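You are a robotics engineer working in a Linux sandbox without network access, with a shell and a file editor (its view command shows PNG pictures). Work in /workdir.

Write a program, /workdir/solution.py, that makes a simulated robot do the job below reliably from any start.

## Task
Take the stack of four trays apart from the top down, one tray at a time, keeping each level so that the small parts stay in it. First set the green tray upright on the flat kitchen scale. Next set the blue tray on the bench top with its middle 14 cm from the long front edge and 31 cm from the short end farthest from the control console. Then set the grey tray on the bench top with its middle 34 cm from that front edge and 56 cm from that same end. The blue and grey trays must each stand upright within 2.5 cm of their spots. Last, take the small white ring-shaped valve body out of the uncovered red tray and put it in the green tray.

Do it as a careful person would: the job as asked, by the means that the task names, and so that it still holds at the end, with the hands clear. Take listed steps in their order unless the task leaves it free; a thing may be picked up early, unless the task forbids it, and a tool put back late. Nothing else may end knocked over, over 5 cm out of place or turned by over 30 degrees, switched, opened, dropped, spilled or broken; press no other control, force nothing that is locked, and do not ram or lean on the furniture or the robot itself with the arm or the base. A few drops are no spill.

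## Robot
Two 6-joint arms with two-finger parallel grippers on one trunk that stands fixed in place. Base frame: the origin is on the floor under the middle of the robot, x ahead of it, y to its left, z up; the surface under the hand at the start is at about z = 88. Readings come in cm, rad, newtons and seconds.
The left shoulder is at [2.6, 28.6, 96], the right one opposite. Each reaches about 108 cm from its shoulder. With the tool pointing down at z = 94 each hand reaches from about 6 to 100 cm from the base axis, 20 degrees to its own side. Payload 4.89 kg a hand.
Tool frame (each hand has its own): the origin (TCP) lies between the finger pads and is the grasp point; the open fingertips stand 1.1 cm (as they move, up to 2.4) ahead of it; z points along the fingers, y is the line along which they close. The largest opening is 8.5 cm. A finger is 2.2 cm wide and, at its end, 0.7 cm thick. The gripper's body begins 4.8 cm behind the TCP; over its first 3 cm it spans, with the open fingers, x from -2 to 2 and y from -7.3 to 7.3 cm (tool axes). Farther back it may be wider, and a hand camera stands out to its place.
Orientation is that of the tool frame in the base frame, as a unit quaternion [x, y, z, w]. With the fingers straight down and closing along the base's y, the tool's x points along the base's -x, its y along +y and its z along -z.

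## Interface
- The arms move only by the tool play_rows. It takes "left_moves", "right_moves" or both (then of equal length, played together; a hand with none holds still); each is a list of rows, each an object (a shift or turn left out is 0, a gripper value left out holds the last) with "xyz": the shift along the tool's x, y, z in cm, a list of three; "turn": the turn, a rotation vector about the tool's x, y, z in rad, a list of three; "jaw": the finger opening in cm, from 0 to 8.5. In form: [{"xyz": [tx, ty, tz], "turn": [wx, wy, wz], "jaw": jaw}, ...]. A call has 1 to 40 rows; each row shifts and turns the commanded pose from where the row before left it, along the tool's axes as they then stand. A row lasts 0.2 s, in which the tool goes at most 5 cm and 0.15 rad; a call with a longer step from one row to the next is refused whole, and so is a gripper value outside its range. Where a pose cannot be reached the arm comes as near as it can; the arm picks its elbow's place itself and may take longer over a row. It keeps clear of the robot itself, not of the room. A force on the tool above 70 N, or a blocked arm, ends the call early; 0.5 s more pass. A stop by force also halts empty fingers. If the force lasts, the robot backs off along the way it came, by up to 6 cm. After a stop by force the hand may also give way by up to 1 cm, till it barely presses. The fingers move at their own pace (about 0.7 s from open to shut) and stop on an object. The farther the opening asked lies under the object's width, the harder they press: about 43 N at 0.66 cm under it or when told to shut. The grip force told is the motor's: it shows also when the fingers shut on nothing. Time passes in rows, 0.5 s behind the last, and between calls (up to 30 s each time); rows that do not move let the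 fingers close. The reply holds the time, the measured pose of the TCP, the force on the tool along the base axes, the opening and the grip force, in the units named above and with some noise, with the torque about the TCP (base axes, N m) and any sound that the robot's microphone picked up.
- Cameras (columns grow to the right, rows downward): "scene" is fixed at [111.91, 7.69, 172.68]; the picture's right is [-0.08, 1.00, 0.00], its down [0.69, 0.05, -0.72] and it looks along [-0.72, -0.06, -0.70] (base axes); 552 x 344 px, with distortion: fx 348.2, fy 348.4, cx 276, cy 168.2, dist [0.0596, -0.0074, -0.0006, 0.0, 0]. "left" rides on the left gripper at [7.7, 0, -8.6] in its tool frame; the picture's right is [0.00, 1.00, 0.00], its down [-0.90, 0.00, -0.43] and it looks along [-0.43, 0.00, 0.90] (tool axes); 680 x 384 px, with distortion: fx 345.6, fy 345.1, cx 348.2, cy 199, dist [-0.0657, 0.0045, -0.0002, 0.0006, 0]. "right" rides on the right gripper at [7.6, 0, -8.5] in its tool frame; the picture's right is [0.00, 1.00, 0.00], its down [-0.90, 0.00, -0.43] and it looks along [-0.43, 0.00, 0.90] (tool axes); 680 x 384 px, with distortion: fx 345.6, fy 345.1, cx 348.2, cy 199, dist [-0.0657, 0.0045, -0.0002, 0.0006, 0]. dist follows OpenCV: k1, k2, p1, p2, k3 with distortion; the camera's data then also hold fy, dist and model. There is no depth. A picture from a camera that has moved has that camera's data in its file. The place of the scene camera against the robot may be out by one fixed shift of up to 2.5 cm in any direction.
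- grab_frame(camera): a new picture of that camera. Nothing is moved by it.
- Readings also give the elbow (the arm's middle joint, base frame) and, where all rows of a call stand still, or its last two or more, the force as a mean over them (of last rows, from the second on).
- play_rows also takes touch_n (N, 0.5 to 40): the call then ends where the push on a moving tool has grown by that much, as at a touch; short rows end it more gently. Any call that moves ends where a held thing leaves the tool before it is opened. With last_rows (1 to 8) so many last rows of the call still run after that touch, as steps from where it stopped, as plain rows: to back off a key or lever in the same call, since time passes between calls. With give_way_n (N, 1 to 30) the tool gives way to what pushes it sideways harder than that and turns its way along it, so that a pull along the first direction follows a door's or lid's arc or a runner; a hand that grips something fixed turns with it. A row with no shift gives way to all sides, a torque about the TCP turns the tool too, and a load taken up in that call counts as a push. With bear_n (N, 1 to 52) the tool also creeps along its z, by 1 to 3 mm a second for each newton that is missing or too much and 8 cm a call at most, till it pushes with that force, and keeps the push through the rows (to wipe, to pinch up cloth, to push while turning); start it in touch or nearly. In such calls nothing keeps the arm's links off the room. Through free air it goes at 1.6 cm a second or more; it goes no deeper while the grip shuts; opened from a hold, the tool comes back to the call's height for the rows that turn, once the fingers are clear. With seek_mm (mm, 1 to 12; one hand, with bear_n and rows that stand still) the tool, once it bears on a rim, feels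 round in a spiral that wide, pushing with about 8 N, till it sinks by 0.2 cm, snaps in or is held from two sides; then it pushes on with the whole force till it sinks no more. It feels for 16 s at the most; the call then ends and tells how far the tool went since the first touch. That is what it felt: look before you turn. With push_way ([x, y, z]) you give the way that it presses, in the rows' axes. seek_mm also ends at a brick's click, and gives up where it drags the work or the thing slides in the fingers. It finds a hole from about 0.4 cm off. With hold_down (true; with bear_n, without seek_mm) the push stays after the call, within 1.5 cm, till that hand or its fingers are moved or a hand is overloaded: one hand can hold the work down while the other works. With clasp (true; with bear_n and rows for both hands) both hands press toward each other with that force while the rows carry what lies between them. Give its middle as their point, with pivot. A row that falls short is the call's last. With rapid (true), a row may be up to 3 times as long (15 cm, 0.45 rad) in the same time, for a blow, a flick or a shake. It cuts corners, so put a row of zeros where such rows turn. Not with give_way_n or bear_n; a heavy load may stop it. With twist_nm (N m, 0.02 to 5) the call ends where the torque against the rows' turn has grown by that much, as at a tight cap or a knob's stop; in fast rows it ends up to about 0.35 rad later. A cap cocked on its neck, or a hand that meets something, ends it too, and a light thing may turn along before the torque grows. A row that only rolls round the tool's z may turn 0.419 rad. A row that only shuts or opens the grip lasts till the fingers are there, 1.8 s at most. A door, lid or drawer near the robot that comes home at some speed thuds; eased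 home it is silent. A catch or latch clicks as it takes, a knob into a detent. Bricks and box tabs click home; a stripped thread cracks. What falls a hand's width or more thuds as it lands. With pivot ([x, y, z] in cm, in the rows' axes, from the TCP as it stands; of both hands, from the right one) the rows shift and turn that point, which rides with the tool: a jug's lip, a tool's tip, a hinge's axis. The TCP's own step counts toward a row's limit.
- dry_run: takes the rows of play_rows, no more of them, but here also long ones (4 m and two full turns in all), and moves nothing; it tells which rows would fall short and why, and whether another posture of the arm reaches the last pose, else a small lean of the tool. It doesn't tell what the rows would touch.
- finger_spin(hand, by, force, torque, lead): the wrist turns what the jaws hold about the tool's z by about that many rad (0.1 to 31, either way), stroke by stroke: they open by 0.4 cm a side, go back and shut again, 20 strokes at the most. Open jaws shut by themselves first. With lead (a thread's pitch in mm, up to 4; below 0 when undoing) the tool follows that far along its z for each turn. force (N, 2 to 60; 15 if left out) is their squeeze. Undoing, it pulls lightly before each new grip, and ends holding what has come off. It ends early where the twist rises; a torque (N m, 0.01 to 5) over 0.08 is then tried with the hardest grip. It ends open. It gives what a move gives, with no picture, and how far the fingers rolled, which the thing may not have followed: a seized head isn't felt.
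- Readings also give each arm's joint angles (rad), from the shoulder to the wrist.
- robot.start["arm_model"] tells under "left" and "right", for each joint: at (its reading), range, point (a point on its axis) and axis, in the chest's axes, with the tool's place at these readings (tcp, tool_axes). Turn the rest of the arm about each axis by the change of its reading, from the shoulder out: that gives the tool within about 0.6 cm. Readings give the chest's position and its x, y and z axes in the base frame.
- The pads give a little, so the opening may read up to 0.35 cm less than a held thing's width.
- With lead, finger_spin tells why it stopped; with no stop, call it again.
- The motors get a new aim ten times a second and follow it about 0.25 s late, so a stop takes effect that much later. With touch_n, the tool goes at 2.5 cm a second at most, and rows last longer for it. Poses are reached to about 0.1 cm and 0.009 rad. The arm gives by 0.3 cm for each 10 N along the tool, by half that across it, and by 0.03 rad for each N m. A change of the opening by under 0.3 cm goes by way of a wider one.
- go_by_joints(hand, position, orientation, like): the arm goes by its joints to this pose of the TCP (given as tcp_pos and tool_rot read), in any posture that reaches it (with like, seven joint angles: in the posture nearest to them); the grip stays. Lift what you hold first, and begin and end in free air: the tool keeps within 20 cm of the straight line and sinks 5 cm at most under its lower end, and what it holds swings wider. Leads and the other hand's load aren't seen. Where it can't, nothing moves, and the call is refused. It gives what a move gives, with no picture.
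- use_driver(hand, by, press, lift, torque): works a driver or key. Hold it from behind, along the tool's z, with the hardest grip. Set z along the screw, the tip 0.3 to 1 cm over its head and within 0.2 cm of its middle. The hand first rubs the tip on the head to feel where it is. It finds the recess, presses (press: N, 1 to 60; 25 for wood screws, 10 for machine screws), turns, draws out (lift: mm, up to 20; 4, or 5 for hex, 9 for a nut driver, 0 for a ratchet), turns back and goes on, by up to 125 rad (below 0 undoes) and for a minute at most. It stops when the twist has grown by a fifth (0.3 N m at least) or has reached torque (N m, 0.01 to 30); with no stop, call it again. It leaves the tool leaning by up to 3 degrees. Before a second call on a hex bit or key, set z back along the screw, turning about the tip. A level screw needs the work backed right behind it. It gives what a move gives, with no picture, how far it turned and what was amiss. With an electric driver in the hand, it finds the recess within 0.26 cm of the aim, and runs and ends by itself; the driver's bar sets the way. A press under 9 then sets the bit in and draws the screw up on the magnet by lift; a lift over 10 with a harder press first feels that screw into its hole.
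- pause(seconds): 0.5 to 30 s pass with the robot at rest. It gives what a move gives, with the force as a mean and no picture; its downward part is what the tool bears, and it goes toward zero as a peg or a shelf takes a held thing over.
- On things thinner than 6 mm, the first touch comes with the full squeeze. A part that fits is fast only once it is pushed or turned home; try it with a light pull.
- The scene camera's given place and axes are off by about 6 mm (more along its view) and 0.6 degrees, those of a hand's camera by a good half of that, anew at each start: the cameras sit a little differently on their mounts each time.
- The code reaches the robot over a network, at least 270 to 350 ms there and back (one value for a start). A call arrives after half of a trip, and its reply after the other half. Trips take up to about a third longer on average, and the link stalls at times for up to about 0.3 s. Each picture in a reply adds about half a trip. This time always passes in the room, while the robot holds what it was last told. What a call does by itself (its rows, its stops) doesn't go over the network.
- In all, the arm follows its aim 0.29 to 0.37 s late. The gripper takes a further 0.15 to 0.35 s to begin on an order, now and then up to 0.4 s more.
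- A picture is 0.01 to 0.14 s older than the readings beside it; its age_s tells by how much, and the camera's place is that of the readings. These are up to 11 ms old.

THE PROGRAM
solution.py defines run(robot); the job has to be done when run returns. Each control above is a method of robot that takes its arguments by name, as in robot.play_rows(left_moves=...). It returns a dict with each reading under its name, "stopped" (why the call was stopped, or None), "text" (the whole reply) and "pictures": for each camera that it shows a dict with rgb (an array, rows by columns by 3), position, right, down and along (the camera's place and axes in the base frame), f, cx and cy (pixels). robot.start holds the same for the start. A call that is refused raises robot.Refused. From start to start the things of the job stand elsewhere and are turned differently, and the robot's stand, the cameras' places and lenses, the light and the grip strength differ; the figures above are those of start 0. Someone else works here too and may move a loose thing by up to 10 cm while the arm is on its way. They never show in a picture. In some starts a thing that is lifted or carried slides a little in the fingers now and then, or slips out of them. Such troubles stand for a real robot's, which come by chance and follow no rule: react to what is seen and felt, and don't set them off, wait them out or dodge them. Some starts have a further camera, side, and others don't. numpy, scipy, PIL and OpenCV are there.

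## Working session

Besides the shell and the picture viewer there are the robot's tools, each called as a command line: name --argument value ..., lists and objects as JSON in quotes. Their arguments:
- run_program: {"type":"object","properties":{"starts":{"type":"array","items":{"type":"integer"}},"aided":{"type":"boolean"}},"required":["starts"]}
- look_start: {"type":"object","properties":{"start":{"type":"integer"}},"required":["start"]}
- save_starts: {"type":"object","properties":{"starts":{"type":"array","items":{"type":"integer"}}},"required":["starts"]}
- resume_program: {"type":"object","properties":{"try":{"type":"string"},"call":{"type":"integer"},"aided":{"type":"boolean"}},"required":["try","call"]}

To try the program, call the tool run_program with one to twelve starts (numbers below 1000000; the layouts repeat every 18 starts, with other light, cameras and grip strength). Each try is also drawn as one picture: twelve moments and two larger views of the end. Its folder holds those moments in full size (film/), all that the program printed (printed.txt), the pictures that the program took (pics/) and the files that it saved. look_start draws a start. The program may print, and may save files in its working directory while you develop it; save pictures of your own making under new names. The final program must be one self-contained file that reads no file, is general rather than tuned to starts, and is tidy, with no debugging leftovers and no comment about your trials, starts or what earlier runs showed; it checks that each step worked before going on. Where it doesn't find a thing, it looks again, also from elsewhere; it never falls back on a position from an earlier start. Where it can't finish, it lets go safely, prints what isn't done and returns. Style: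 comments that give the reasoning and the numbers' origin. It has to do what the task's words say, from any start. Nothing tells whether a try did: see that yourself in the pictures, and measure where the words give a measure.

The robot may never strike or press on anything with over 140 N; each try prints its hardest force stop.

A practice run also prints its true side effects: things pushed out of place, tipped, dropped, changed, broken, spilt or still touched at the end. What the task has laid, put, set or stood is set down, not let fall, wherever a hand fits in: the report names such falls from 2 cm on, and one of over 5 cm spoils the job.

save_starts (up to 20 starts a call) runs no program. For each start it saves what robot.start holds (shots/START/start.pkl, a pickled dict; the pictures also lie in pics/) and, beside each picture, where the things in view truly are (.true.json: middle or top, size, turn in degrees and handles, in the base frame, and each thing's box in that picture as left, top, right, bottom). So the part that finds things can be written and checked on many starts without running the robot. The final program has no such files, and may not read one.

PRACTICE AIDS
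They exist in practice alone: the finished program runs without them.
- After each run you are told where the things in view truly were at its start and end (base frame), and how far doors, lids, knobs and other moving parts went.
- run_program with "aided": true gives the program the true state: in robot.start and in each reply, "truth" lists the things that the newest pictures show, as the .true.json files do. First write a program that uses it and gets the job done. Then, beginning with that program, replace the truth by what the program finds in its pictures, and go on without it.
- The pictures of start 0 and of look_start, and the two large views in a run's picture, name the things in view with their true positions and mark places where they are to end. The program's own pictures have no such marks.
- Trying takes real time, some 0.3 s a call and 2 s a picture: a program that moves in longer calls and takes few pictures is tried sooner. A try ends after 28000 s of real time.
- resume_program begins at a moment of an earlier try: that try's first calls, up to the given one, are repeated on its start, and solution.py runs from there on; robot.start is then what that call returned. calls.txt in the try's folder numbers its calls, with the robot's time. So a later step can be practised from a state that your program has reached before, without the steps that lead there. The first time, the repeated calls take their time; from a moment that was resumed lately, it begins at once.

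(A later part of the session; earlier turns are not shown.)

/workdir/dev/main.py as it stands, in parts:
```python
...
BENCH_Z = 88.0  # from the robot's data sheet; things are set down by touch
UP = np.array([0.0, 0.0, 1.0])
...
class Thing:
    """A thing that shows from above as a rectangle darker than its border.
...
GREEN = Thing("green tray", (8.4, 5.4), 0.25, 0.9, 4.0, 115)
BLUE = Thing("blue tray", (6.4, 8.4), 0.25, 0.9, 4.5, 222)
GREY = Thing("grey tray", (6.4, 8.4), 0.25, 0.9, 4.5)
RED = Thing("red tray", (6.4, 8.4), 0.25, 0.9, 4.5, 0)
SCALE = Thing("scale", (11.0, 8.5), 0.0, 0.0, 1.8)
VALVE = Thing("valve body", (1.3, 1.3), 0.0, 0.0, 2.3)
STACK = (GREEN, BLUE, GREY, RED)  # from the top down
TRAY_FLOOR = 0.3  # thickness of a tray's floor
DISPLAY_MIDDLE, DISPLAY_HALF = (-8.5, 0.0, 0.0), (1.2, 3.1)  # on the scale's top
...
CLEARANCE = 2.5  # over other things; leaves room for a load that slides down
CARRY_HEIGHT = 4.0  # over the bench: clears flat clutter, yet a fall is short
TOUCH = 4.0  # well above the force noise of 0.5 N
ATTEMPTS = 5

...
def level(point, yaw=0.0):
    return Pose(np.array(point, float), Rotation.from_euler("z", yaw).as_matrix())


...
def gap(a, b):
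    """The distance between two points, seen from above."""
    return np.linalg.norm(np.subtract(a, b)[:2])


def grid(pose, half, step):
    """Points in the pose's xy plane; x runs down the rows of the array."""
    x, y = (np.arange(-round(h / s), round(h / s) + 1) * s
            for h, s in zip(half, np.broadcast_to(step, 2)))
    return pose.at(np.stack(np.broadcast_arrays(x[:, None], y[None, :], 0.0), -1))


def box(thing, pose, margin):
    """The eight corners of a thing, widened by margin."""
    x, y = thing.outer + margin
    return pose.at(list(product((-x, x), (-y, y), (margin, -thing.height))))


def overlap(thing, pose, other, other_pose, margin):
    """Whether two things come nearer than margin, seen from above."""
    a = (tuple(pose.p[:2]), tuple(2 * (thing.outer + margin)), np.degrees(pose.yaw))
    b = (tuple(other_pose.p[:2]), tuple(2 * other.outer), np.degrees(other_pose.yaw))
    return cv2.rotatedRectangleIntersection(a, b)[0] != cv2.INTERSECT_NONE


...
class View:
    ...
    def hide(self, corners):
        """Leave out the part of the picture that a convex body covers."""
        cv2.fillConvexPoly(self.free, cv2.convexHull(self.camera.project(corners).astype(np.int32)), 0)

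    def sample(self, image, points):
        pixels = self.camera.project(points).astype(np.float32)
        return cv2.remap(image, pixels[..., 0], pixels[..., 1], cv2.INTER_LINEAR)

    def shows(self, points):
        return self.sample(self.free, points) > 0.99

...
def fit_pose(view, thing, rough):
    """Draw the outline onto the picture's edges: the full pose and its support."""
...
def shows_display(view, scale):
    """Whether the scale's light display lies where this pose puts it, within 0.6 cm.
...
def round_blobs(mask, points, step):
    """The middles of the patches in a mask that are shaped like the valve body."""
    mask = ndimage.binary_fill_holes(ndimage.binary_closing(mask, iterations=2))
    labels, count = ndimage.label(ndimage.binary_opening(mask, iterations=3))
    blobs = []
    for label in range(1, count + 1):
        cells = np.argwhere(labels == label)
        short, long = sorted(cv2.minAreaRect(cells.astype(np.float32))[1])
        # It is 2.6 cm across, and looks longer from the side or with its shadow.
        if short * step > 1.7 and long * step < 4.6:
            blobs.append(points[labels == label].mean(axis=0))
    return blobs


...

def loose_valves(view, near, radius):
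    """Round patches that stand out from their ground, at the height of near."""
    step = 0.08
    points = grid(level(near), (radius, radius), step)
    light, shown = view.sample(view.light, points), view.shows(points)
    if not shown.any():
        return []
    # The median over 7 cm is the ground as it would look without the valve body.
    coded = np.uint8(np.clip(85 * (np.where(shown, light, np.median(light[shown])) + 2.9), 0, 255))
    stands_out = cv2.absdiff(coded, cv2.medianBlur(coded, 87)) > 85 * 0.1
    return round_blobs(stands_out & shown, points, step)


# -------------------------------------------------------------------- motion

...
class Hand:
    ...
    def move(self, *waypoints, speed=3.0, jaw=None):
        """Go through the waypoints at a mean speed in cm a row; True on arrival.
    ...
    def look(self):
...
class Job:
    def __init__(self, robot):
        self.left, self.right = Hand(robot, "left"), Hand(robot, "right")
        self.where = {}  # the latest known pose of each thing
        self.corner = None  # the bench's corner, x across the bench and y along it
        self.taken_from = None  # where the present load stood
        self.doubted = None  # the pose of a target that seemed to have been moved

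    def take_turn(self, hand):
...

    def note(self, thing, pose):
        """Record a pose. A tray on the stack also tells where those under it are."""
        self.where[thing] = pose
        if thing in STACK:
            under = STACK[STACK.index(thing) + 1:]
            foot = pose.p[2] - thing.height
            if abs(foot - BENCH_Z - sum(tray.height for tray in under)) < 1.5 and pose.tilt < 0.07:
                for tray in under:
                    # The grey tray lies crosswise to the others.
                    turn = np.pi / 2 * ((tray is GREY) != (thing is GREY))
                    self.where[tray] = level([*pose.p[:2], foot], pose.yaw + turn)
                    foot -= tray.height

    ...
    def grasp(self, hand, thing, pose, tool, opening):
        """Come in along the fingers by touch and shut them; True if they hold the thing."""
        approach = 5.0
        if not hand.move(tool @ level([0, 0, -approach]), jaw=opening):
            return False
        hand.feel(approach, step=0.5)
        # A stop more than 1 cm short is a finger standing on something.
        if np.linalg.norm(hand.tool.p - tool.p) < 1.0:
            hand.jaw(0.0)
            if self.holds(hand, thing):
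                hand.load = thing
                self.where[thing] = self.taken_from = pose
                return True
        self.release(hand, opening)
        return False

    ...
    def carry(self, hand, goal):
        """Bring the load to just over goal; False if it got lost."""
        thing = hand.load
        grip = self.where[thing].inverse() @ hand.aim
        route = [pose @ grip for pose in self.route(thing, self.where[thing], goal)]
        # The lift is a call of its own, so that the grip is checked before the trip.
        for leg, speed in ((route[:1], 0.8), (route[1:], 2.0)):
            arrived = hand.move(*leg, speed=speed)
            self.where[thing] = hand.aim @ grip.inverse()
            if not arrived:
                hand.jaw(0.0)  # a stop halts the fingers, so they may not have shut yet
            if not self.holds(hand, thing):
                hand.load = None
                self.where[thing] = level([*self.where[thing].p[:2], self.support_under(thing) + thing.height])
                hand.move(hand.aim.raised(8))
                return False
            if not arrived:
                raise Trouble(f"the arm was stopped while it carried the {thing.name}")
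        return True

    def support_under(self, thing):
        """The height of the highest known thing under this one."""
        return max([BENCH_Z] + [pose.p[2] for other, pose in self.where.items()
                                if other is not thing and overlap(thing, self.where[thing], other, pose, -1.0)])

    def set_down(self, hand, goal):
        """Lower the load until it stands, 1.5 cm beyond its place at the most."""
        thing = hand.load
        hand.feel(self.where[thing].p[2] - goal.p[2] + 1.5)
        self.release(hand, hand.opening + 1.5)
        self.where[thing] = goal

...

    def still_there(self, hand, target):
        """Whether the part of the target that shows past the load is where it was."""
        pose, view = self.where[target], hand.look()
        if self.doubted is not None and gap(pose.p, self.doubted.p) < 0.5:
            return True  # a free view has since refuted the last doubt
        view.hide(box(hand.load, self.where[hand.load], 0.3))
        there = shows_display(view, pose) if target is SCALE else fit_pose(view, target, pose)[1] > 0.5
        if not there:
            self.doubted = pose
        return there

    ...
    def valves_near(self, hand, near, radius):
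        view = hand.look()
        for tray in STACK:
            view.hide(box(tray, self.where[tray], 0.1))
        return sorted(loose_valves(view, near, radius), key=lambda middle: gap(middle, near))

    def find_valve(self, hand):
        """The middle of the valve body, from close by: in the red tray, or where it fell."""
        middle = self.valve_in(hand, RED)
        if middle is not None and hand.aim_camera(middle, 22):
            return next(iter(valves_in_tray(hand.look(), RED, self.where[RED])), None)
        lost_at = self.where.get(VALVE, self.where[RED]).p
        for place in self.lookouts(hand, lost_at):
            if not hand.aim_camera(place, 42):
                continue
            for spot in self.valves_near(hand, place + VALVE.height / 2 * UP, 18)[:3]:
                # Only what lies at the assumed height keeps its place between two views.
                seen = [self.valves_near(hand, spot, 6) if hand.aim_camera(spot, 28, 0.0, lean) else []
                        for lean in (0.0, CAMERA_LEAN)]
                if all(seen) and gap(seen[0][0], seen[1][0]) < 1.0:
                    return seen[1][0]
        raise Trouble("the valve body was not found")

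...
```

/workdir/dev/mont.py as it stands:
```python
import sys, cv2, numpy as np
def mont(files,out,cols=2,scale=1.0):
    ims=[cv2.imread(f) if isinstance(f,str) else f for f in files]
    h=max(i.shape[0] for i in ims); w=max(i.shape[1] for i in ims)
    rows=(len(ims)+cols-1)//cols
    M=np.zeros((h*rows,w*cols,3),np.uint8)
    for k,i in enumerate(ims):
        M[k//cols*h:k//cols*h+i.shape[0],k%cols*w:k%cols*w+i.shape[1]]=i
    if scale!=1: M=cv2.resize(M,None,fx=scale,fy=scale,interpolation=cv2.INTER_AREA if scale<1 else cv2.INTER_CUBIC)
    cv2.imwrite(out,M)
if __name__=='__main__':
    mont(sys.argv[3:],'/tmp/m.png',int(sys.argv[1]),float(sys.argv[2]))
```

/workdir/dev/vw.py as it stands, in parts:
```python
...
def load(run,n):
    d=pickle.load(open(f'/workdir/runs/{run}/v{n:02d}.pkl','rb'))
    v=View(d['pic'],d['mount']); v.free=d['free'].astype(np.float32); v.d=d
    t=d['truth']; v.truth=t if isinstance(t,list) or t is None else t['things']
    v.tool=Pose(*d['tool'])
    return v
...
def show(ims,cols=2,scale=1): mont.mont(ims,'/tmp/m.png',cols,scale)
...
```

View /tmp/m.png

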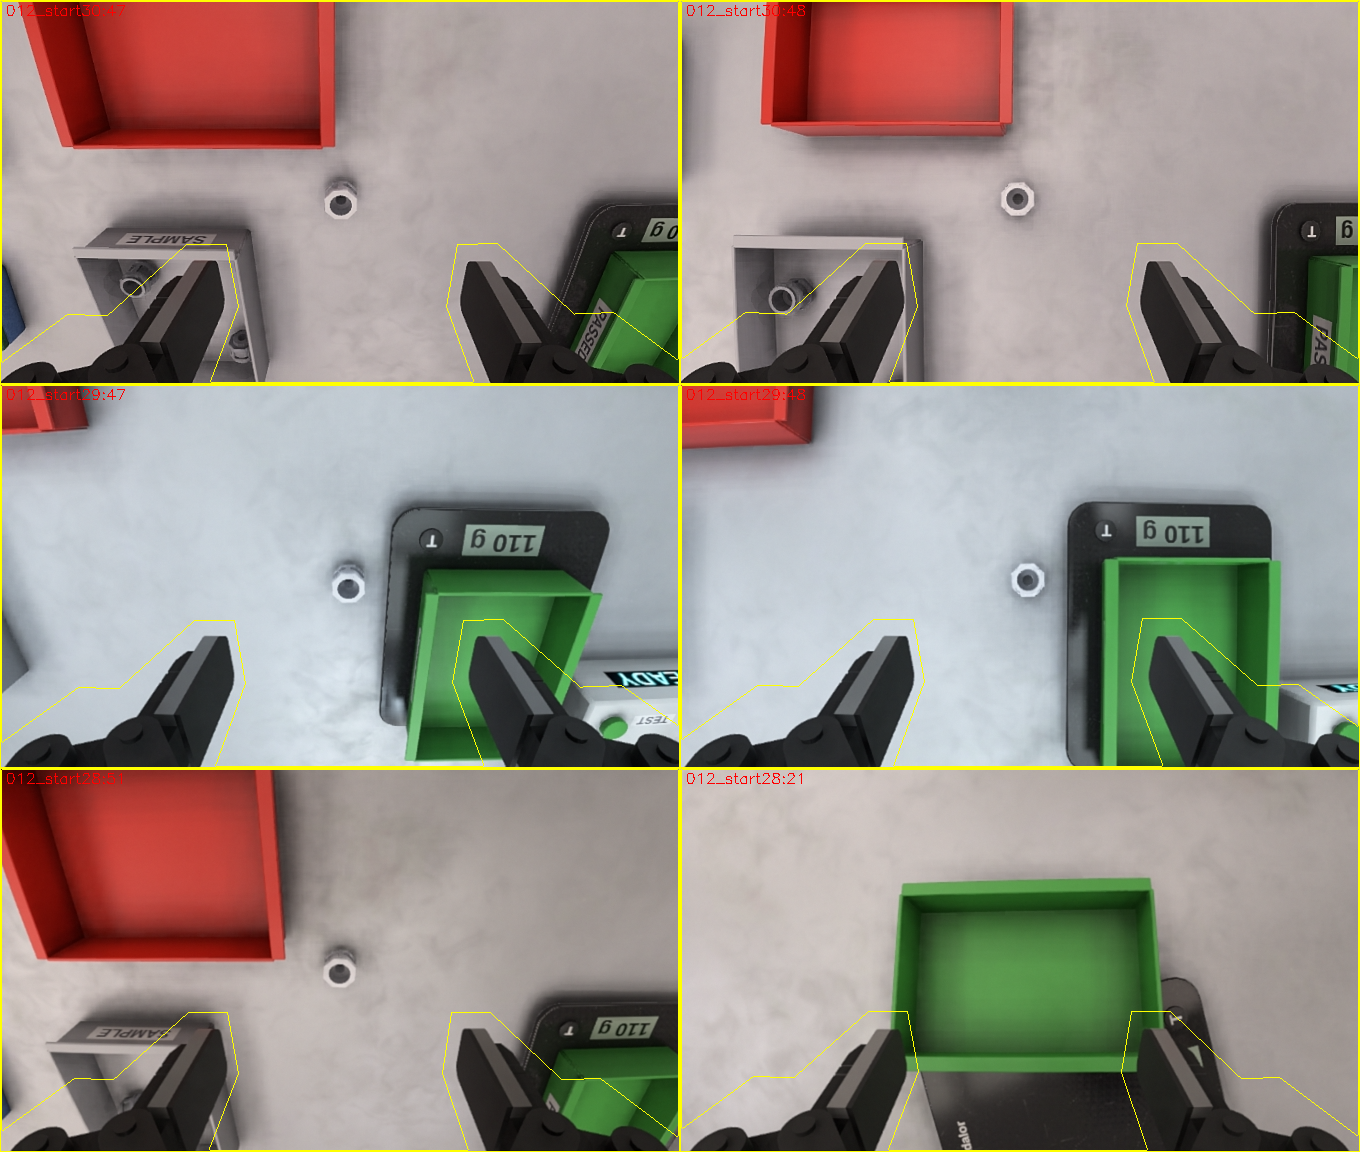

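```bash
cd /workdir; python3 - <<'EOF'
s=open('dev/main.py').read()
def rep(a,b,n=1):
    global s
    assert s.count(a)==n,(s.count(a),a)
    s=s.replace(a,b)
a=s.index("def loose_valves("); b=s.index("# -------------------------------------------------------------------- motion")
s=s[:a]+'''def loose_valves(view, near, radius):
    """Round patches with crisp edges at the height of near, the nearest first.

    White hardly differs from the bench, but the bench's mottle and shadows are
    soft: they change the light by less than 35 % per cm.
    """
    step = 0.08
    points = grid(level(near), (radius, radius), step)
    slope = ndimage.gaussian_gradient_magnitude(view.sample(view.light, points), 1.0) / step
    return sorted(round_blobs((slope > 0.35) & view.shows(points), points, step), key=lambda p: gap(p, near))


'''+s[b:]
rep("        return sorted(loose_valves(view, near, radius), key=lambda middle: gap(middle, near))\n","        return loose_valves(view, near, radius)\n")
open('dev/main.py','w').write(s)
EOF
cat > /tmp/lv.py <<'EOF'
import sys; sys.path.insert(0,'/workdir/dev')
from vw import *
NM={'passed tray':GREEN,'housing tray':BLUE,'sample tray':GREY,'scrap tray':RED}
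ims=[]
for r,ns in (('012_start28',(50,51,52)),('012_start29',(46,47,48)),('012_start30',range(46,58))):
    for n in ns:
        v=load(r,n)
        for x in v.truth:
            if x['name'] in NM: v.hide(box(NM[x['name']],level([*x['centre'][:2],x['foot_top_z'][1]],np.pi/2*(x['name']=='sample tray')),0.1))
        t=[np.array(x['centre']) for x in v.truth if x['name']=='valve body' and x['centre'][2]<89.3]
        c=v.camera.pose; mid=c.p+c.R[:,2]*(89.15-c.p[2])/c.R[2,2]
        f=loose_valves(v,mid,18); print(r,n,[(p-t[0])[:2] for p in f])
        if n in (46,47,50,51) and len(ims)<8:
            pts=grid(level(t[0]),(10,10),0.08); sl=ndimage.gaussian_gradient_magnitude(v.sample(v.light,pts),1.0)/0.08
            ims.append(np.dstack([np.uint8(np.clip(sl*250,0,255))]*2+[np.uint8((sl>0.35)*255)]))
show(ims,4,1.2)
EOF
python3 /tmp/lv.py
```

```text
012_start28 50 [array([ 0.09, -0.02]), array([ 5.79, 20.39])]
012_start28 51 [array([-0.27, -0.03])]
012_start28 52 [array([0.03, 0.09])]
012_start29 46 [array([ 0.1 , -0.11])]
012_start29 47 [array([-0.18,  0.02])]
012_start29 48 [array([0.08, 0.04])]
012_start30 46 [array([-0.16, -0.01]), array([ 2.57, 24.15])]
012_start30 47 [array([-0.31, -0.02])]
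012_start30 48 [array([0.11, 0.01])]
012_start30 49 [array([-0.57,  0.32])]
012_start30 50 [array([-0.35, -0.06])]
012_start30 51 [array([0.05, 0.07])]
012_start30 52 [array([ 2.88, 24.16]), array([-0.08,  0.23])]
012_start30 53 [array([-0.34, -0.03])]
012_start30 54 [array([0.07, 0.06])]
012_start30 55 [array([0.13, 0.01])]
012_start30 56 [array([-0.31, -0.02])]
012_start30 57 [array([0.15, 0.01])]
```

View /tmp/m.png

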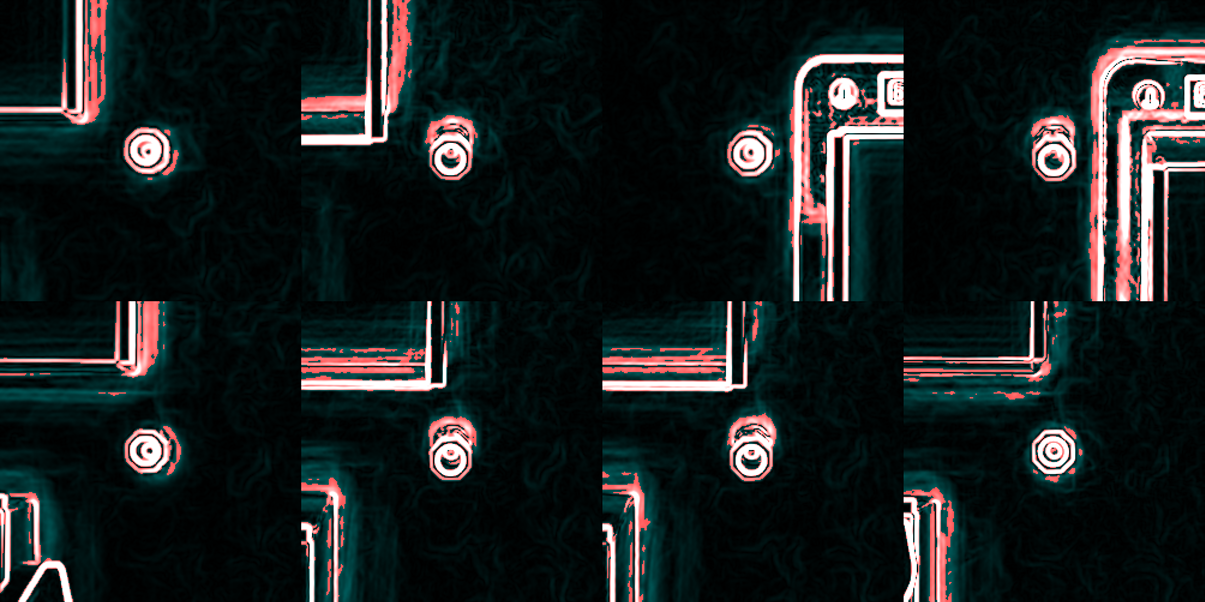

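```bash
cd /workdir; python3 - <<'EOF'
s=open('dev/main.py').read()
def rep(a,b,n=1):
    global s
    assert s.count(a)==n,(s.count(a),a)
    s=s.replace(a,b)
rep('''    labels, count = ndimage.label(ndimage.binary_opening(mask, iterations=3))
''','''    disc = cv2.getStructuringElement(cv2.MORPH_ELLIPSE, (round(1.5 / step) | 1,) * 2)
    labels, count = ndimage.label(ndimage.binary_opening(mask, disc))  # cuts off lines that touch it
''')
rep('''STACK = (GREEN, BLUE, GREY, RED)''','''PANEL = Thing("scale's display and tare key", (1.3, 6.6), 0.0, 0.0, 0.0)
STACK = (GREEN, BLUE, GREY, RED)''')
rep('''CARRY_HEIGHT = 4.0  # over the bench: clears flat clutter, yet a fall is short
''','''CARRY_HEIGHT = 1.8  # over the bench, so that a slip hardly shakes the small parts
''')
rep("ATTEMPTS = 5","ATTEMPTS = 6")
rep('''        self.doubted = None  # the pose of a target that seemed to have been moved
''','''        self.doubted = []  # places where a last look did not show what was expected
''')
rep('''        approach = 5.0
        if not hand.move(tool @ level([0, 0, -approach]), jaw=opening):
            return False
''','''        approach = 5.0
        self.where[thing] = self.taken_from = pose
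        if not (hand.move(tool @ level([0, 0, -approach]), jaw=opening) and self.still_there(hand, thing)):
            return False
''')
rep('''                hand.load = thing
                self.where[thing] = self.taken_from = pose
''','''                hand.load = thing
''')
rep('''                self.where[thing] = level([*self.where[thing].p[:2], self.support_under(thing) + thing.height])
''','''                self.where[thing] = self.resting(thing, self.where[thing].p, self.where)
''')
a=s.index("    def support_under("); b=s.index("    def set_down(")
s=s[:a]+'''    def resting(self, thing, point, supports):
        """The pose of a thing at point, standing on the highest of supports there or on the bench."""
        tops = [self.where[other].p[2] for other in supports
                if other is not thing and overlap(thing, level(point), other, self.where[other], -1.0)]
        return level([*point[:2], max([BENCH_Z, *tops]) + thing.height])

'''+s[b:]
a=s.index("    def still_there("); b=s.index("    # Trays\n")
s=s[:a]+s[b:]
rep('''    def note(self, thing, pose):''','''    def still_there(self, hand, thing):
        """A last look, past the fingers and their load: is the thing where it was seen?"""
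        pose = self.where[thing]
        if any(gap(pose.p, place) < 0.5 for place in self.doubted):
            return True  # doubted before, and found here again in a free view
        view = hand.look()
        if hand.load is not None:
            view.hide(box(hand.load, self.where[hand.load], 0.3))
        if thing is SCALE:
            there = shows_display(view, pose)
        elif thing is VALVE:
            there = any(gap(p, pose.p) < 0.9 for p in loose_valves(view, pose.p - VALVE.height / 2 * UP, 4))
        else:
            fitted, support = fit_pose(view, thing, pose)
            there = support > 0.7 and gap(fitted.p, pose.p) < 0.7
        if not there:
            self.doubted.append(pose.p)
        return there

    def note(self, thing, pose):''')
rep('''            view.hide(box(tray, self.where[tray], 0.1))
''','''            view.hide(box(tray, self.where[tray], 0.1))
        view.hide(box(PANEL, self.where[SCALE] @ level(DISPLAY_MIDDLE), 0.3))  # the key is round too
''')
rep('''                # Only what lies at the assumed height keeps its place between two views.
''','''                spot = self.resting(VALVE, spot, [SCALE]).p - VALVE.height / 2 * UP
                # Only what lies at the assumed height keeps its place between two views.
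''')
open('dev/main.py','w').write(s)
EOF
python3 /tmp/lv.py | cut -c1-120
(cat dev/main.py dev/wrap.py dev/fault.py; echo "FAULTS={'green tray':[(0.2,0.4)],'blue tray':[(0.62,0.75)],'grey tray':[(0.65,0.8)],'valve body':[(0.62,0.72)]}") > solution.py; python3 -c "import solution"
```

```text
012_start28 50 [array([ 0.09, -0.07]), array([ 5.76, 20.37])]
012_start28 51 [array([-0.27, -0.03])]
012_start28 52 [array([0.05, 0.  ]), array([ 5.02, 17.36])]
012_start29 46 [array([3.88, 3.45]), array([ 0.15, -0.15]), array([-3.79,  6.06])]
012_start29 47 [array([-0.15,  0.04]), array([-3.44,  6.29]), array([13.14,  3.9 ])]
012_start29 48 [array([0.06, 0.03]), array([3.64, 3.71]), array([-4.09,  6.31])]
012_start30 46 [array([-0.09, -0.14]), array([ 6.92, 21.29])]
012_start30 47 [array([-0.31, -0.02])]
012_start30 48 [array([ 0.11, -0.05])]
012_start30 49 [array([ 2.98, 24.24]), array([ 2.83, 27.42])]
012_start30 50 [array([-0.35, -0.05])]
012_start30 51 [array([ 0.03, -0.01])]
012_start30 52 [array([ 2.65, 24.21]), array([-0.07,  0.21])]
012_start30 53 [array([-0.33, -0.03])]
012_start30 54 [array([-0., -0.])]
012_start30 55 [array([0.14, 0.02])]
012_start30 56 [array([-0.31, -0.03])]
012_start30 57 [array([ 0.14, -0.01])]
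```

run_program --starts '[31,32,33]' --aided true

```text
start 31: the program ran to its end; ended at 249 s after 108 calls; force stops 0; side effects: passed tray was dropped, not set down; passed tray was let fall 6 cm into its place; picture: runs/013_start31/film.png
truly, at the start (base frame, cm): passed tray middle [39.0, 5.0, 103.5], turned 0.0 degrees; kitchen scale pan top [63.8, 44.0, 89.8], turned -90.0 degrees; housing tray middle [39.0, 5.0, 99.2], turned 0.0 degrees; bench top top [55.0, 40.0, 88.0], turned -90.0 degrees; sample tray middle [39.0, 5.0, 94.7], turned -90.0 degrees; valve body middle [39.0, 5.0, 89.4], turned -90.0 degrees; connector housing middle [36.0, -0.2, 98.1], turned -9.0 degrees; connector housing middle [41.8, -0.2, 98.1], turned 3.0 degrees; connector housing middle [36.0, 4.8, 98.1], turned 8.0 degrees; connector housing middle [41.8, 4.8, 98.1], turned -15.0 degrees; connector housing middle [36.0, 9.8, 98.1], turned -2.0 degrees; connector housing middle [41.8, 9.8, 98.1], turned -27.0 degrees; valve body middle [43.0, 2.0, 94.0], turned -39.0 degrees; valve body middle [43.0, 8.0, 94.0], turned -56.0 degrees; scrap tray middle [39.0, 5.0, 90.2], turned 0.0 degrees
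truly, at the end (base frame, cm): passed tray middle [55.4, 17.5, 90.0], turned 30.0 degrees; kitchen scale pan top [63.8, 44.0, 89.8], turned -90.0 degrees; housing tray middle [36.5, 3.1, 99.2], turned 8.0 degrees; bench top top [55.0, 40.0, 88.0], turned -90.0 degrees; sample tray middle [37.9, 4.4, 94.7], turned -88.0 degrees; valve body middle [39.0, 5.0, 89.4], turned -90.0 degrees; kitchen scale tare button middle [53.4, 38.5, 89.9], slid to -0.0 (shut 0.0, open 0.2); connector housing middle [38.9, 8.4, 98.1], turned -19.0 degrees; kitchen scale middle [62.0, 44.0, 88.9], turned -90.0 degrees; connector housing middle [33.1, 7.7, 98.1], turned 6.0 degrees
truly, parts that move: kitchen scale tare button slides from 0 (shut) to 2 (open) mm: -0 at the start, -0 to -0 on the way, -0 at the end; sealing screw turns from 0 (shut) to 1980 (open) degrees: 0 at the start, 0 to 0 on the way, 0 at the end; seal test button slides from 0 (shut) to 4 (open) mm: -0 at the start, -0 to -0 on the way, -0 at the end; pressure plate slides from 0 (shut) to 52 (open) mm: 0 at the start, 0 to 0 on the way, 0 at the end; sealing pad slides from 0 (shut) to 4 (open) mm: -0 at the start, -0 to -0 on the way, -0 at the end; right press button slides from 0 (shut) to 4 (open) mm: -0 at the start, -0 to -0 on the way, -0 at the end
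fault green tray 0.35
Stopped, because the green tray did not come to stand in its place. Not done: the green tray onto the scale; the blue tray to its spot; the grey tray to its spot; the valve body into the green tray.

start 32: the program ran to its end; ended at 260 s after 108 calls; force stops 0; side effects: passed tray was dropped, not set down; picture: runs/013_start32/film.png
truly, at the start (base frame, cm): passed tray middle [47.0, 1.8, 103.5], turned 0.0 degrees; kitchen scale pan top [71.8, 40.8, 89.8], turned -90.0 degrees; housing tray middle [47.0, 1.8, 99.2], turned 0.0 degrees; bench top top [55.0, 30.0, 88.0], turned -90.0 degrees; sample tray middle [47.0, 1.8, 94.7], turned -90.0 degrees; connector housing middle [44.0, 6.6, 98.1], turned -2.0 degrees; connector housing middle [49.8, 6.6, 98.1], turned -27.0 degrees; valve body middle [51.0, 4.8, 94.0], turned -56.0 degrees; connector housing middle [44.0, -3.4, 98.1], turned -9.0 degrees; connector housing middle [49.8, -3.4, 98.1], turned 3.0 degrees; valve body middle [51.0, -1.2, 94.0], turned -39.0 degrees; scrap tray middle [47.0, 1.8, 90.2], turned 0.0 degrees; kitchen scale tare button middle [61.4, 35.3, 89.9], slid to -0.0 (shut 0.0, open 0.2)
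truly, at the end (base frame, cm): passed tray middle [65.4, 12.7, 90.0], turned 25.0 degrees; kitchen scale pan top [71.8, 40.8, 89.8], turned -90.0 degrees; housing tray middle [45.4, 1.1, 99.2], turned 6.0 degrees; bench top top [55.0, 30.0, 88.0], turned -90.0 degrees; sample tray middle [46.0, 1.4, 94.7], turned -87.0 degrees; kitchen scale tare button middle [61.4, 35.3, 89.9], slid to -0.0 (shut 0.0, open 0.2)
truly, parts that move: kitchen scale tare button slides from 0 (shut) to 2 (open) mm: -0 at the start, -0 to -0 on the way, -0 at the end; sealing screw turns from 0 (shut) to 1980 (open) degrees: 0 at the start, 0 to 0 on the way, 0 at the end; seal test button slides from 0 (shut) to 4 (open) mm: -0 at the start, -0 to -0 on the way, -0 at the end; right press button slides from 0 (shut) to 4 (open) mm: -0 at the start, -0 to -0 on the way, -0 at the end; press ram slides from 0 (shut) to 60 (open) mm: -0 at the start, -0 to -0 on the way, -0 at the end
fault green tray 0.32
Stopped, because the green tray did not come to stand in its place. Not done: the green tray onto the scale; the blue tray to its spot; the grey tray to its spot; the valve body into the green tray.

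start 33: the program ran to its end; ended at 568 s after 238 calls; force stops 0; side effects: housing tray was dropped, not set down; sample tray was dropped, not set down; housing tray was let fall 9 cm into its place; sample tray was let fall 6 cm into its place; picture: runs/013_start33/film.png
truly, at the start (base frame, cm): passed tray middle [52.0, -4.3, 103.5], turned 0.0 degrees; kitchen scale pan top [76.8, 34.7, 89.8], turned -90.0 degrees; housing tray middle [52.0, -4.3, 99.2], turned 0.0 degrees; bench top top [60.0, 35.0, 88.0], turned -90.0 degrees; sample tray middle [52.0, -4.3, 94.7], turned -90.0 degrees; connector housing middle [49.0, 0.5, 98.1], turned -2.0 degrees; connector housing middle [54.8, 0.5, 98.1], turned -27.0 degrees; connector housing middle [49.0, -9.5, 98.1], turned -9.0 degrees; valve body middle [47.5, -7.3, 94.0], turned -73.0 degrees; connector housing middle [54.8, -9.5, 98.1], turned 3.0 degrees; valve body middle [56.0, -1.3, 94.0], turned -56.0 degrees; valve body middle [56.0, -7.3, 94.0], turned -39.0 degrees; scrap tray middle [52.0, -4.3, 90.2], turned 0.0 degrees
truly, at the end (base frame, cm): passed tray middle [74.9, 36.6, 91.8], turned 0.0 degrees; kitchen scale pan top [76.8, 34.7, 89.8], turned -90.0 degrees; housing tray middle [52.1, -30.0, 90.2], turned 0.0 degrees; bench top top [60.0, 35.0, 88.0], turned -90.0 degrees; sample tray middle [72.0, -4.9, 90.2], turned -90.0 degrees; valve body middle [74.7, 36.5, 91.2], turned -90.0 degrees; connector housing middle [50.8, -34.4, 89.1], turned -7.0 degrees; connector housing middle [50.7, -29.4, 89.1], turned 11.0 degrees; connector housing middle [55.4, -34.5, 89.1], turned 7.0 degrees; connector housing middle [51.3, -24.3, 89.1], turned -1.0 degrees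; connector housing middle [57.0, -29.7, 89.1], turned -8.0 degrees; connector housing middle [54.7, -24.8, 89.1], turned -34.0 degrees
truly, parts that move: kitchen scale tare button slides from 0 (shut) to 2 (open) mm: -0 at the start, -0 to -0 on the way, -0 at the end; sealing screw turns from 0 (shut) to 1980 (open) degrees: 0 at the start, 0 to 0 on the way, 0 at the end; seal test button slides from 0 (shut) to 4 (open) mm: -0 at the start, -0 to -0 on the way, -0 at the end; pressure plate slides from 0 (shut) to 52 (open) mm: 0 at the start, 0 to 0 on the way, 0 at the end; sealing pad slides from 0 (shut) to 4 (open) mm: -0 at the start, -0 to -0 on the way, -0 at the end; right press button slides from 0 (shut) to 4 (open) mm: -0 at the start, -0 to -0 on the way, -0 at the end
fault green tray 0.31
fault blue tray 0.63
fault grey tray 0.7
fault valve body 0.63
Stopped, because the scale was not found. Not done: the last check of the green tray onto the scale; the last check of the valve body into the green tray.
```

```bash
cd /workdir; sed -n '/GRASP left green/,$p' runs/013_start31/log.txt | grep -v -E "SHOWS|IN_PLACE|in_place" | cut -c1-170 | head -48; echo ======; sed -n '/PLACE_TRAY left green/,$p' runs/013_start33/log.txt | grep -E "FIT.*sup (1|0\.[89])|->|FAULT|GRASP|PLACE_T|LOOSE|VALVES|SET_D" | grep -v in_place| cut -c1-130 | head -70
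```

```text
GRASP left green tray   
    97.0 left 7 rows  at [30.54, 5.04, 109.74] w 1.96 F [0.5, 0.4, -0.8] 
STILL_THERE left green tray
  LOOK 18 left
  FIT 18 green tray [ 39.09   4.95 105.39] yaw 0.1 tilt 0.4 sup 0.98 ERR [ 0.09 -0.05 -0.11]
  -> still_there True
   100.6 left 10 rows T at [30.54, 5.06, 104.75] w 1.96 F [-0.3, 0.6, -0.2] 
   102.2 left 1 rows  at [30.53, 5.07, 104.76] w 0.27 F [0.1, -0.6, 0.3] 
  -> grasp True
DELIVER left  scale
CARRY left 
   104.4 left 6 rows  at [30.54, 5.05, 107.27] w 0.27 F [0.8, -0.6, -0.6] 
   108.8 left 14 rows  at [48.18, 21.28, 106.42] w 1.45 F [0.1, -0.6, 0.7] 
  FAULT drop green tray 0.35
   110.3 left 3 rows  at [48.21, 21.24, 110.98] w 1.45 F [-0.2, 0.2, 0.3] 
   111.8 left 1 rows  at [48.22, 21.24, 110.97] w 0.03 F [-0.4, -0.6, 0.2] 
   113.7 left 5 rows  at [48.16, 21.25, 118.94] w 0.03 F [0.7, 0.6, -0.2] 
  -> carry False
   119.9 left 26 rows  at [60.01, 21.19, 113.01] w 8.48 F [0.9, 0.5, -0.4] 
  LOOK 19 left
  FIT 19 green tray [55.35 17.53 91.81] yaw 30.4 tilt 0.8 sup 1.00 ERR [-0.05  0.03 -0.19]
   122.6 left 4 rows  at [58.55, 17.53, 112.79] w 8.48 F [-0.4, -0.2, 0.5] 
  LOOK 20 left
  FIT 20 green tray [55.39 17.54 91.8 ] yaw 30.3 tilt 0.4 sup 1.00 ERR [-0.01  0.04 -0.2 ]
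   126.8 left 12 rows  at [65.25, 43.94, 110.67] w 8.48 F [-0.5, 0.1, 0.5] 
  LOOK 21 left
  FIT 21 scale [62.04 44.02 89.57] yaw -0.0 tilt 0.2 sup 1.00 ERR [ 0.04  0.02 -0.23]
   131.7 left 16 rows  at [57.01, 14.66, 102.78] w 8.48 F [-0.5, -0.2, 0.3] 
  LOOK 22 left
  FIT 22 green tray [55.42 17.52 91.84] yaw 30.4 tilt 0.2 sup 1.00 ERR [ 0.02  0.02 -0.16]
GRASP left green tray   
   134.8 left 7 rows  at [48.17, 13.19, 96.56] w 1.92 F [3.1, 1.6, 8.3] 
STILL_THERE left green tray
  LOOK 23 left
  FIT 23 green tray [55.34 17.56 91.95] yaw 30.4 tilt 0.4 sup 1.00 ERR [-0.06  0.06 -0.05]
  -> still_there True
   136.7 left 10 rows T at [48.11, 13.16, 96.49] w 1.95 F [0.0, -0.2, -0.1] stopped in row 2 (left hand): the force on the tool changed 
   137.8 left 1 rows  at [48.12, 13.16, 96.53] w 1.95 F [0.6, -0.1, 0.4] 
   140.1 left 7 rows  at [48.04, 13.18, 103.53] w 1.95 F [0.2, 0.3, -0.6] 
  -> grasp False
   145.2 left 21 rows  at [58.66, 17.43, 112.82] w 8.5 F [-0.9, 1.1, -0.2] 
  LOOK 24 left
  FIT 24 green tray [55.39 17.55 91.77] yaw 30.3 tilt 0.2 sup 1.00 ERR [-0.01  0.05 -0.23]
   149.2 left 12 rows  at [65.18, 44.02, 110.76] w 8.5 F [-0.1, -0.4, 0.2] 
  LOOK 25 left
  FIT 25 scale [62.03 44.02 89.59] yaw -0.1 tilt 0.4 sup 1.00 ERR [ 0.03  0.02 -0.21]
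   154.2 left 16 rows  at [56.99, 14.76, 102.71] w 8.5 F [-0.7, 0.2, -0.6] 
  LOOK 26 left
======
PLACE_TRAY left green tray
  FIT 14 green tray [ 52.05  -4.35 105.38] yaw -0.2 tilt 0.7 sup 1.00 ERR [ 0.05 -0.05 -0.12]
  FIT 15 scale [75.03 34.67 89.6 ] yaw -0.2 tilt 1.4 sup 1.00 ERR [ 0.03 -0.03 -0.2 ]
  FIT 16 scale [75.04 34.68 89.61] yaw -0.2 tilt 0.5 sup 1.00 ERR [ 0.04 -0.02 -0.19]
  FIT 17 green tray [ 52.    -4.34 105.36] yaw -0.2 tilt 0.6 sup 1.00 ERR [ 0.   -0.04 -0.14]
GRASP left green tray   
  FIT 18 green tray [ 52.02  -4.39 105.41] yaw -0.2 tilt 0.3 sup 1.00 ERR [ 0.02 -0.09 -0.09]
  -> still_there True
  -> grasp True
  FAULT drop green tray 0.31
  -> carry False
  FIT 19 green tray [67.05 12.25 91.83] yaw -6.9 tilt 0.6 sup 1.00 ERR [ 0.05 -0.05 -0.17]
  FIT 20 scale [75.02 34.67 89.62] yaw -0.1 tilt 0.5 sup 1.00 ERR [ 0.02 -0.03 -0.18]
  FIT 21 green tray [67.05 12.23 91.87] yaw -7.0 tilt 0.8 sup 1.00 ERR [ 0.05 -0.07 -0.13]
GRASP left green tray   
  FIT 22 green tray [67.05 12.18 91.9 ] yaw -7.0 tilt 0.2 sup 1.00 ERR [ 0.05 -0.12 -0.1 ]
  -> still_there True
  -> grasp True
  -> carry True
  -> still_there True
SET_DOWN left 
  FIT 24 green tray [77.31 34.72 93.63] yaw -0.4 tilt 0.6 sup 1.00 ERR [ 0.01 -0.08 -0.17]
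  FIT 25 scale [75.01 34.74 89.61] yaw -0.1 tilt 1.4 sup 1.00 ERR [ 0.01  0.04 -0.19]
PLACE_TRAY right blue tray
  FIT 26 blue tray [ 49.62  -6.83 101.26] yaw 6.8 tilt 0.5 sup 1.00 ERR [ 0.22 -0.03 -0.24]
  FIT 27 blue tray [ 49.57  -6.76 101.3 ] yaw 6.8 tilt 0.3 sup 1.00 ERR [ 0.17  0.04 -0.2 ]
  FIT 28 blue tray [ 49.58  -6.81 101.33] yaw 6.8 tilt 0.7 sup 0.97 ERR [ 0.18 -0.01 -0.17]
GRASP right blue tray   
  FIT 29 blue tray [ 49.62  -6.69 101.33] yaw 6.7 tilt 0.2 sup 1.00 ERR [ 0.22  0.11 -0.17]
  -> still_there True
  -> grasp True
  FAULT drop blue tray 0.63
  -> carry False
  FIT 30 blue tray [ 52.44 -26.45  92.32] yaw 1.3 tilt 0.1 sup 1.00 ERR [ 0.14  0.05 -0.18]
  FIT 31 blue tray [ 52.43 -26.48  92.3 ] yaw 1.3 tilt 0.5 sup 1.00 ERR [ 0.13  0.02 -0.2 ]
  FIT 32 blue tray [ 52.42 -26.53  92.35] yaw 1.3 tilt 0.7 sup 0.97 ERR [ 0.12 -0.03 -0.15]
GRASP right blue tray   
  FIT 33 blue tray [ 52.46 -26.39  92.31] yaw 1.1 tilt 0.2 sup 1.00 ERR [ 0.16  0.11 -0.19]
  -> still_there True
  -> grasp True
  -> carry True
SET_DOWN right 
  FIT 34 blue tray [ 52.26 -29.93  92.3 ] yaw 0.2 tilt 0.3 sup 1.00 ERR [ 0.16  0.07 -0.2 ]
PLACE_TRAY right grey tray
  FIT 35 grey tray [52.2  -4.23 96.8 ] yaw -89.9 tilt 0.2 sup 1.00 ERR [ 0.2   0.07 -0.2 ]
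  FIT 36 grey tray [52.18 -4.27 96.77] yaw -89.9 tilt 0.4 sup 1.00 ERR [ 0.18  0.03 -0.23]
  FIT 37 grey tray [52.16 -4.27 96.87] yaw -89.8 tilt 0.2 sup 1.00 ERR [ 0.16  0.03 -0.13]
GRASP right grey tray   
  FIT 38 grey tray [52.14 -4.25 96.91] yaw -89.8 tilt 0.5 sup 1.00 ERR [ 0.14  0.05 -0.09]
  -> still_there True
  -> grasp True
  FAULT drop grey tray 0.7
  -> carry False
  FIT 39 grey tray [68.62 -4.56 92.3 ] yaw -89.9 tilt 0.4 sup 1.00 ERR [ 0.22  0.04 -0.2 ]
  FIT 40 grey tray [68.61 -4.53 92.28] yaw -90.0 tilt 0.3 sup 1.00 ERR [ 0.21  0.07 -0.22]
  FIT 41 grey tray [68.54 -4.57 92.35] yaw -90.0 tilt 0.2 sup 1.00 ERR [ 0.14  0.03 -0.15]
GRASP right grey tray   
  FIT 42 grey tray [68.53 -4.53 92.37] yaw -90.1 tilt 0.3 sup 0.96 ERR [ 0.13  0.07 -0.13]
  -> still_there True
  -> grasp True
  -> carry True
SET_DOWN right 
  FIT 43 grey tray [72.17 -4.88 92.33] yaw -89.4 tilt 0.4 sup 1.00 ERR [ 0.17  0.02 -0.17]
  FIT 44 green tray [77.33 34.75 93.65] yaw -0.4 tilt 1.0 sup 1.00 ERR [ 0.03 -0.05 -0.15]
  VALVES_IN_TRAY 45 []
  FIT 46 red tray [51.56 -4.34 92.36] yaw 1.5 tilt 0.1 sup 1.00 ERR [ 0.06 -0.04 -0.14]
  VALVES_IN_TRAY 47 [array([51.78, -4.34, 89.31])]
  VALVES_IN_TRAY 48 [array([51.75, -4.32, 89.31])]
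GRASP left valve body   
  LOOSE_VALVES 49 []
```

```bash
cd /workdir; sed -n '/GRASP left valve/,$p' runs/013_start33/log.txt | grep -v -E "SHOWS|IN_PLACE|in_place" | cut -c1-150 | head -72
```

```text
GRASP left valve body   
   339.7 left 7 rows  at [51.71, -4.63, 95.9] w 4.45 F [-0.3, -0.7, -0.4] 
STILL_THERE left valve body
  LOOK 49 left
  LOOSE_VALVES 49 []
  -> still_there False
  -> grasp False
   345.9 left 24 rows  at [73.63, 35.16, 114.66] w 8.51 F [0.4, -0.1, -0.3] 
  LOOK 50 left
  FIT 50 green tray [77.3  34.73 93.63] yaw -0.4 tilt 0.7 sup 1.00 ERR [ 0.   -0.07 -0.17]
  LOOK 51 left
  VALVES_IN_TRAY 51 []
   351.9 left 17 rows  at [54.12, -3.98, 113.6] w 8.51 F [0.2, 0.8, 0.4] 
  LOOK 52 left
  FIT 52 red tray [51.58 -4.36 92.36] yaw 1.5 tilt 0.2 sup 1.00 ERR [ 0.08 -0.06 -0.14]
  LOOK 53 left
  VALVES_IN_TRAY 53 [array([51.84, -4.34, 89.31])]
   356.2 left 8 rows  at [54.94, -4.72, 100.3] w 8.51 F [0.0, -0.3, -0.1] 
   357.6 left 2 rows  at [55.06, -4.29, 100.27] w 8.51 F [0.2, -0.2, 0.5] 
  LOOK 54 left
  VALVES_IN_TRAY 54 [array([51.75, -4.33, 89.31])]
GRASP left valve body   
   360.5 left 7 rows  at [51.74, -4.24, 95.78] w 4.42 F [0.4, -0.3, 0.7] 
STILL_THERE left valve body
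  -> still_there True
   363.5 left 10 rows T at [51.7, -4.25, 90.96] w 4.42 F [0.4, 0.9, 0.3] 
   365.6 left 1 rows  at [51.7, -4.25, 90.96] w 2.54 F [-0.8, 0.0, -0.2] 
  -> grasp True
DELIVER left  green tray
CARRY left 
   368.8 left 11 rows  at [51.67, -4.18, 97.63] w 2.54 F [-0.2, -0.4, -0.3] 
   374.0 left 21 rows  at [72.88, 27.94, 98.96] w 3.8 F [0.2, -0.6, 0.3] 
  FAULT drop valve body 0.63
   375.5 left 3 rows  at [72.64, 27.9, 103.5] w 3.8 F [-0.3, 0.4, -0.6] 
   377.2 left 1 rows  at [72.65, 27.9, 103.48] w 0.0 F [-0.5, 0.2, -0.7] 
   379.2 left 5 rows  at [72.67, 27.83, 111.41] w 0.0 F [0.1, -0.3, 0.4] 
  -> carry False
   381.4 left 6 rows  at [73.59, 35.46, 114.5] w 8.53 F [-0.1, -0.1, -0.4] 
  LOOK 55 left
  FIT 55 green tray [74.96 36.61 93.6 ] yaw -0.4 tilt 0.3 sup 1.00 ERR [ 0.06  0.01 -0.2 ]
   384.2 left 4 rows  at [73.0, 36.99, 114.56] w 8.53 F [0.1, 0.3, 0.4] 
  LOOK 56 left
  FIT 56 green tray [74.97 36.62 93.61] yaw -0.4 tilt 0.3 sup 1.00 ERR [ 0.07  0.02 -0.19]
  LOOK 57 left
  VALVES_IN_TRAY 57 []
   390.6 left 18 rows  at [53.92, -3.87, 113.33] w 8.53 F [0.5, -0.1, -0.3] 
  LOOK 58 left
  FIT 58 red tray [51.58 -4.37 92.38] yaw 1.5 tilt 0.3 sup 1.00 ERR [ 0.08 -0.07 -0.12]
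  LOOK 59 left
  VALVES_IN_TRAY 59 []
   396.5 left 17 rows  at [66.27, 29.1, 118.87] w 8.53 F [0.6, 0.3, -0.4] 
  LOOK 60 left
  LOOSE_VALVES 60 [array([70.37, 23.58, 89.15])]
   400.4 left 10 rows  at [65.73, 23.75, 105.71] w 8.53 F [-0.4, -0.6, -0.1] 
  LOOK 61 left
  LOOSE_VALVES 61 [array([69.96, 23.54, 89.15])]
   403.3 left 7 rows  at [71.98, 23.91, 106.21] w 8.53 F [-0.1, 0.3, 0.4] 
  LOOK 62 left
  LOOSE_VALVES 62 [array([70.24, 23.6 , 89.15]), array([71.24, 28.55, 89.15])]
GRASP left valve body   
   409.4 left 23 rows  at [70.07, 23.58, 95.69] w 4.44 F [0.3, 0.4, -0.4] 
STILL_THERE left valve body
  LOOK 63 left
  LOOSE_VALVES 63 []
  -> still_there False
  -> grasp False
   416.5 left 28 rows  at [72.93, 37.01, 114.54] w 8.5 F [-0.1, 0.0, -0.8] 
  LOOK 64 left
  FIT 64 green tray [74.95 36.6  93.62] yaw -0.4 tilt 0.4 sup 1.00 ERR [ 0.05 -0.   -0.18]
  LOOK 65 left
  VALVES_IN_TRAY 65 []
   422.7 left 18 rows  at [53.99, -3.78, 113.29] w 8.5 F [0.1, -1.2, -0.3] 
```

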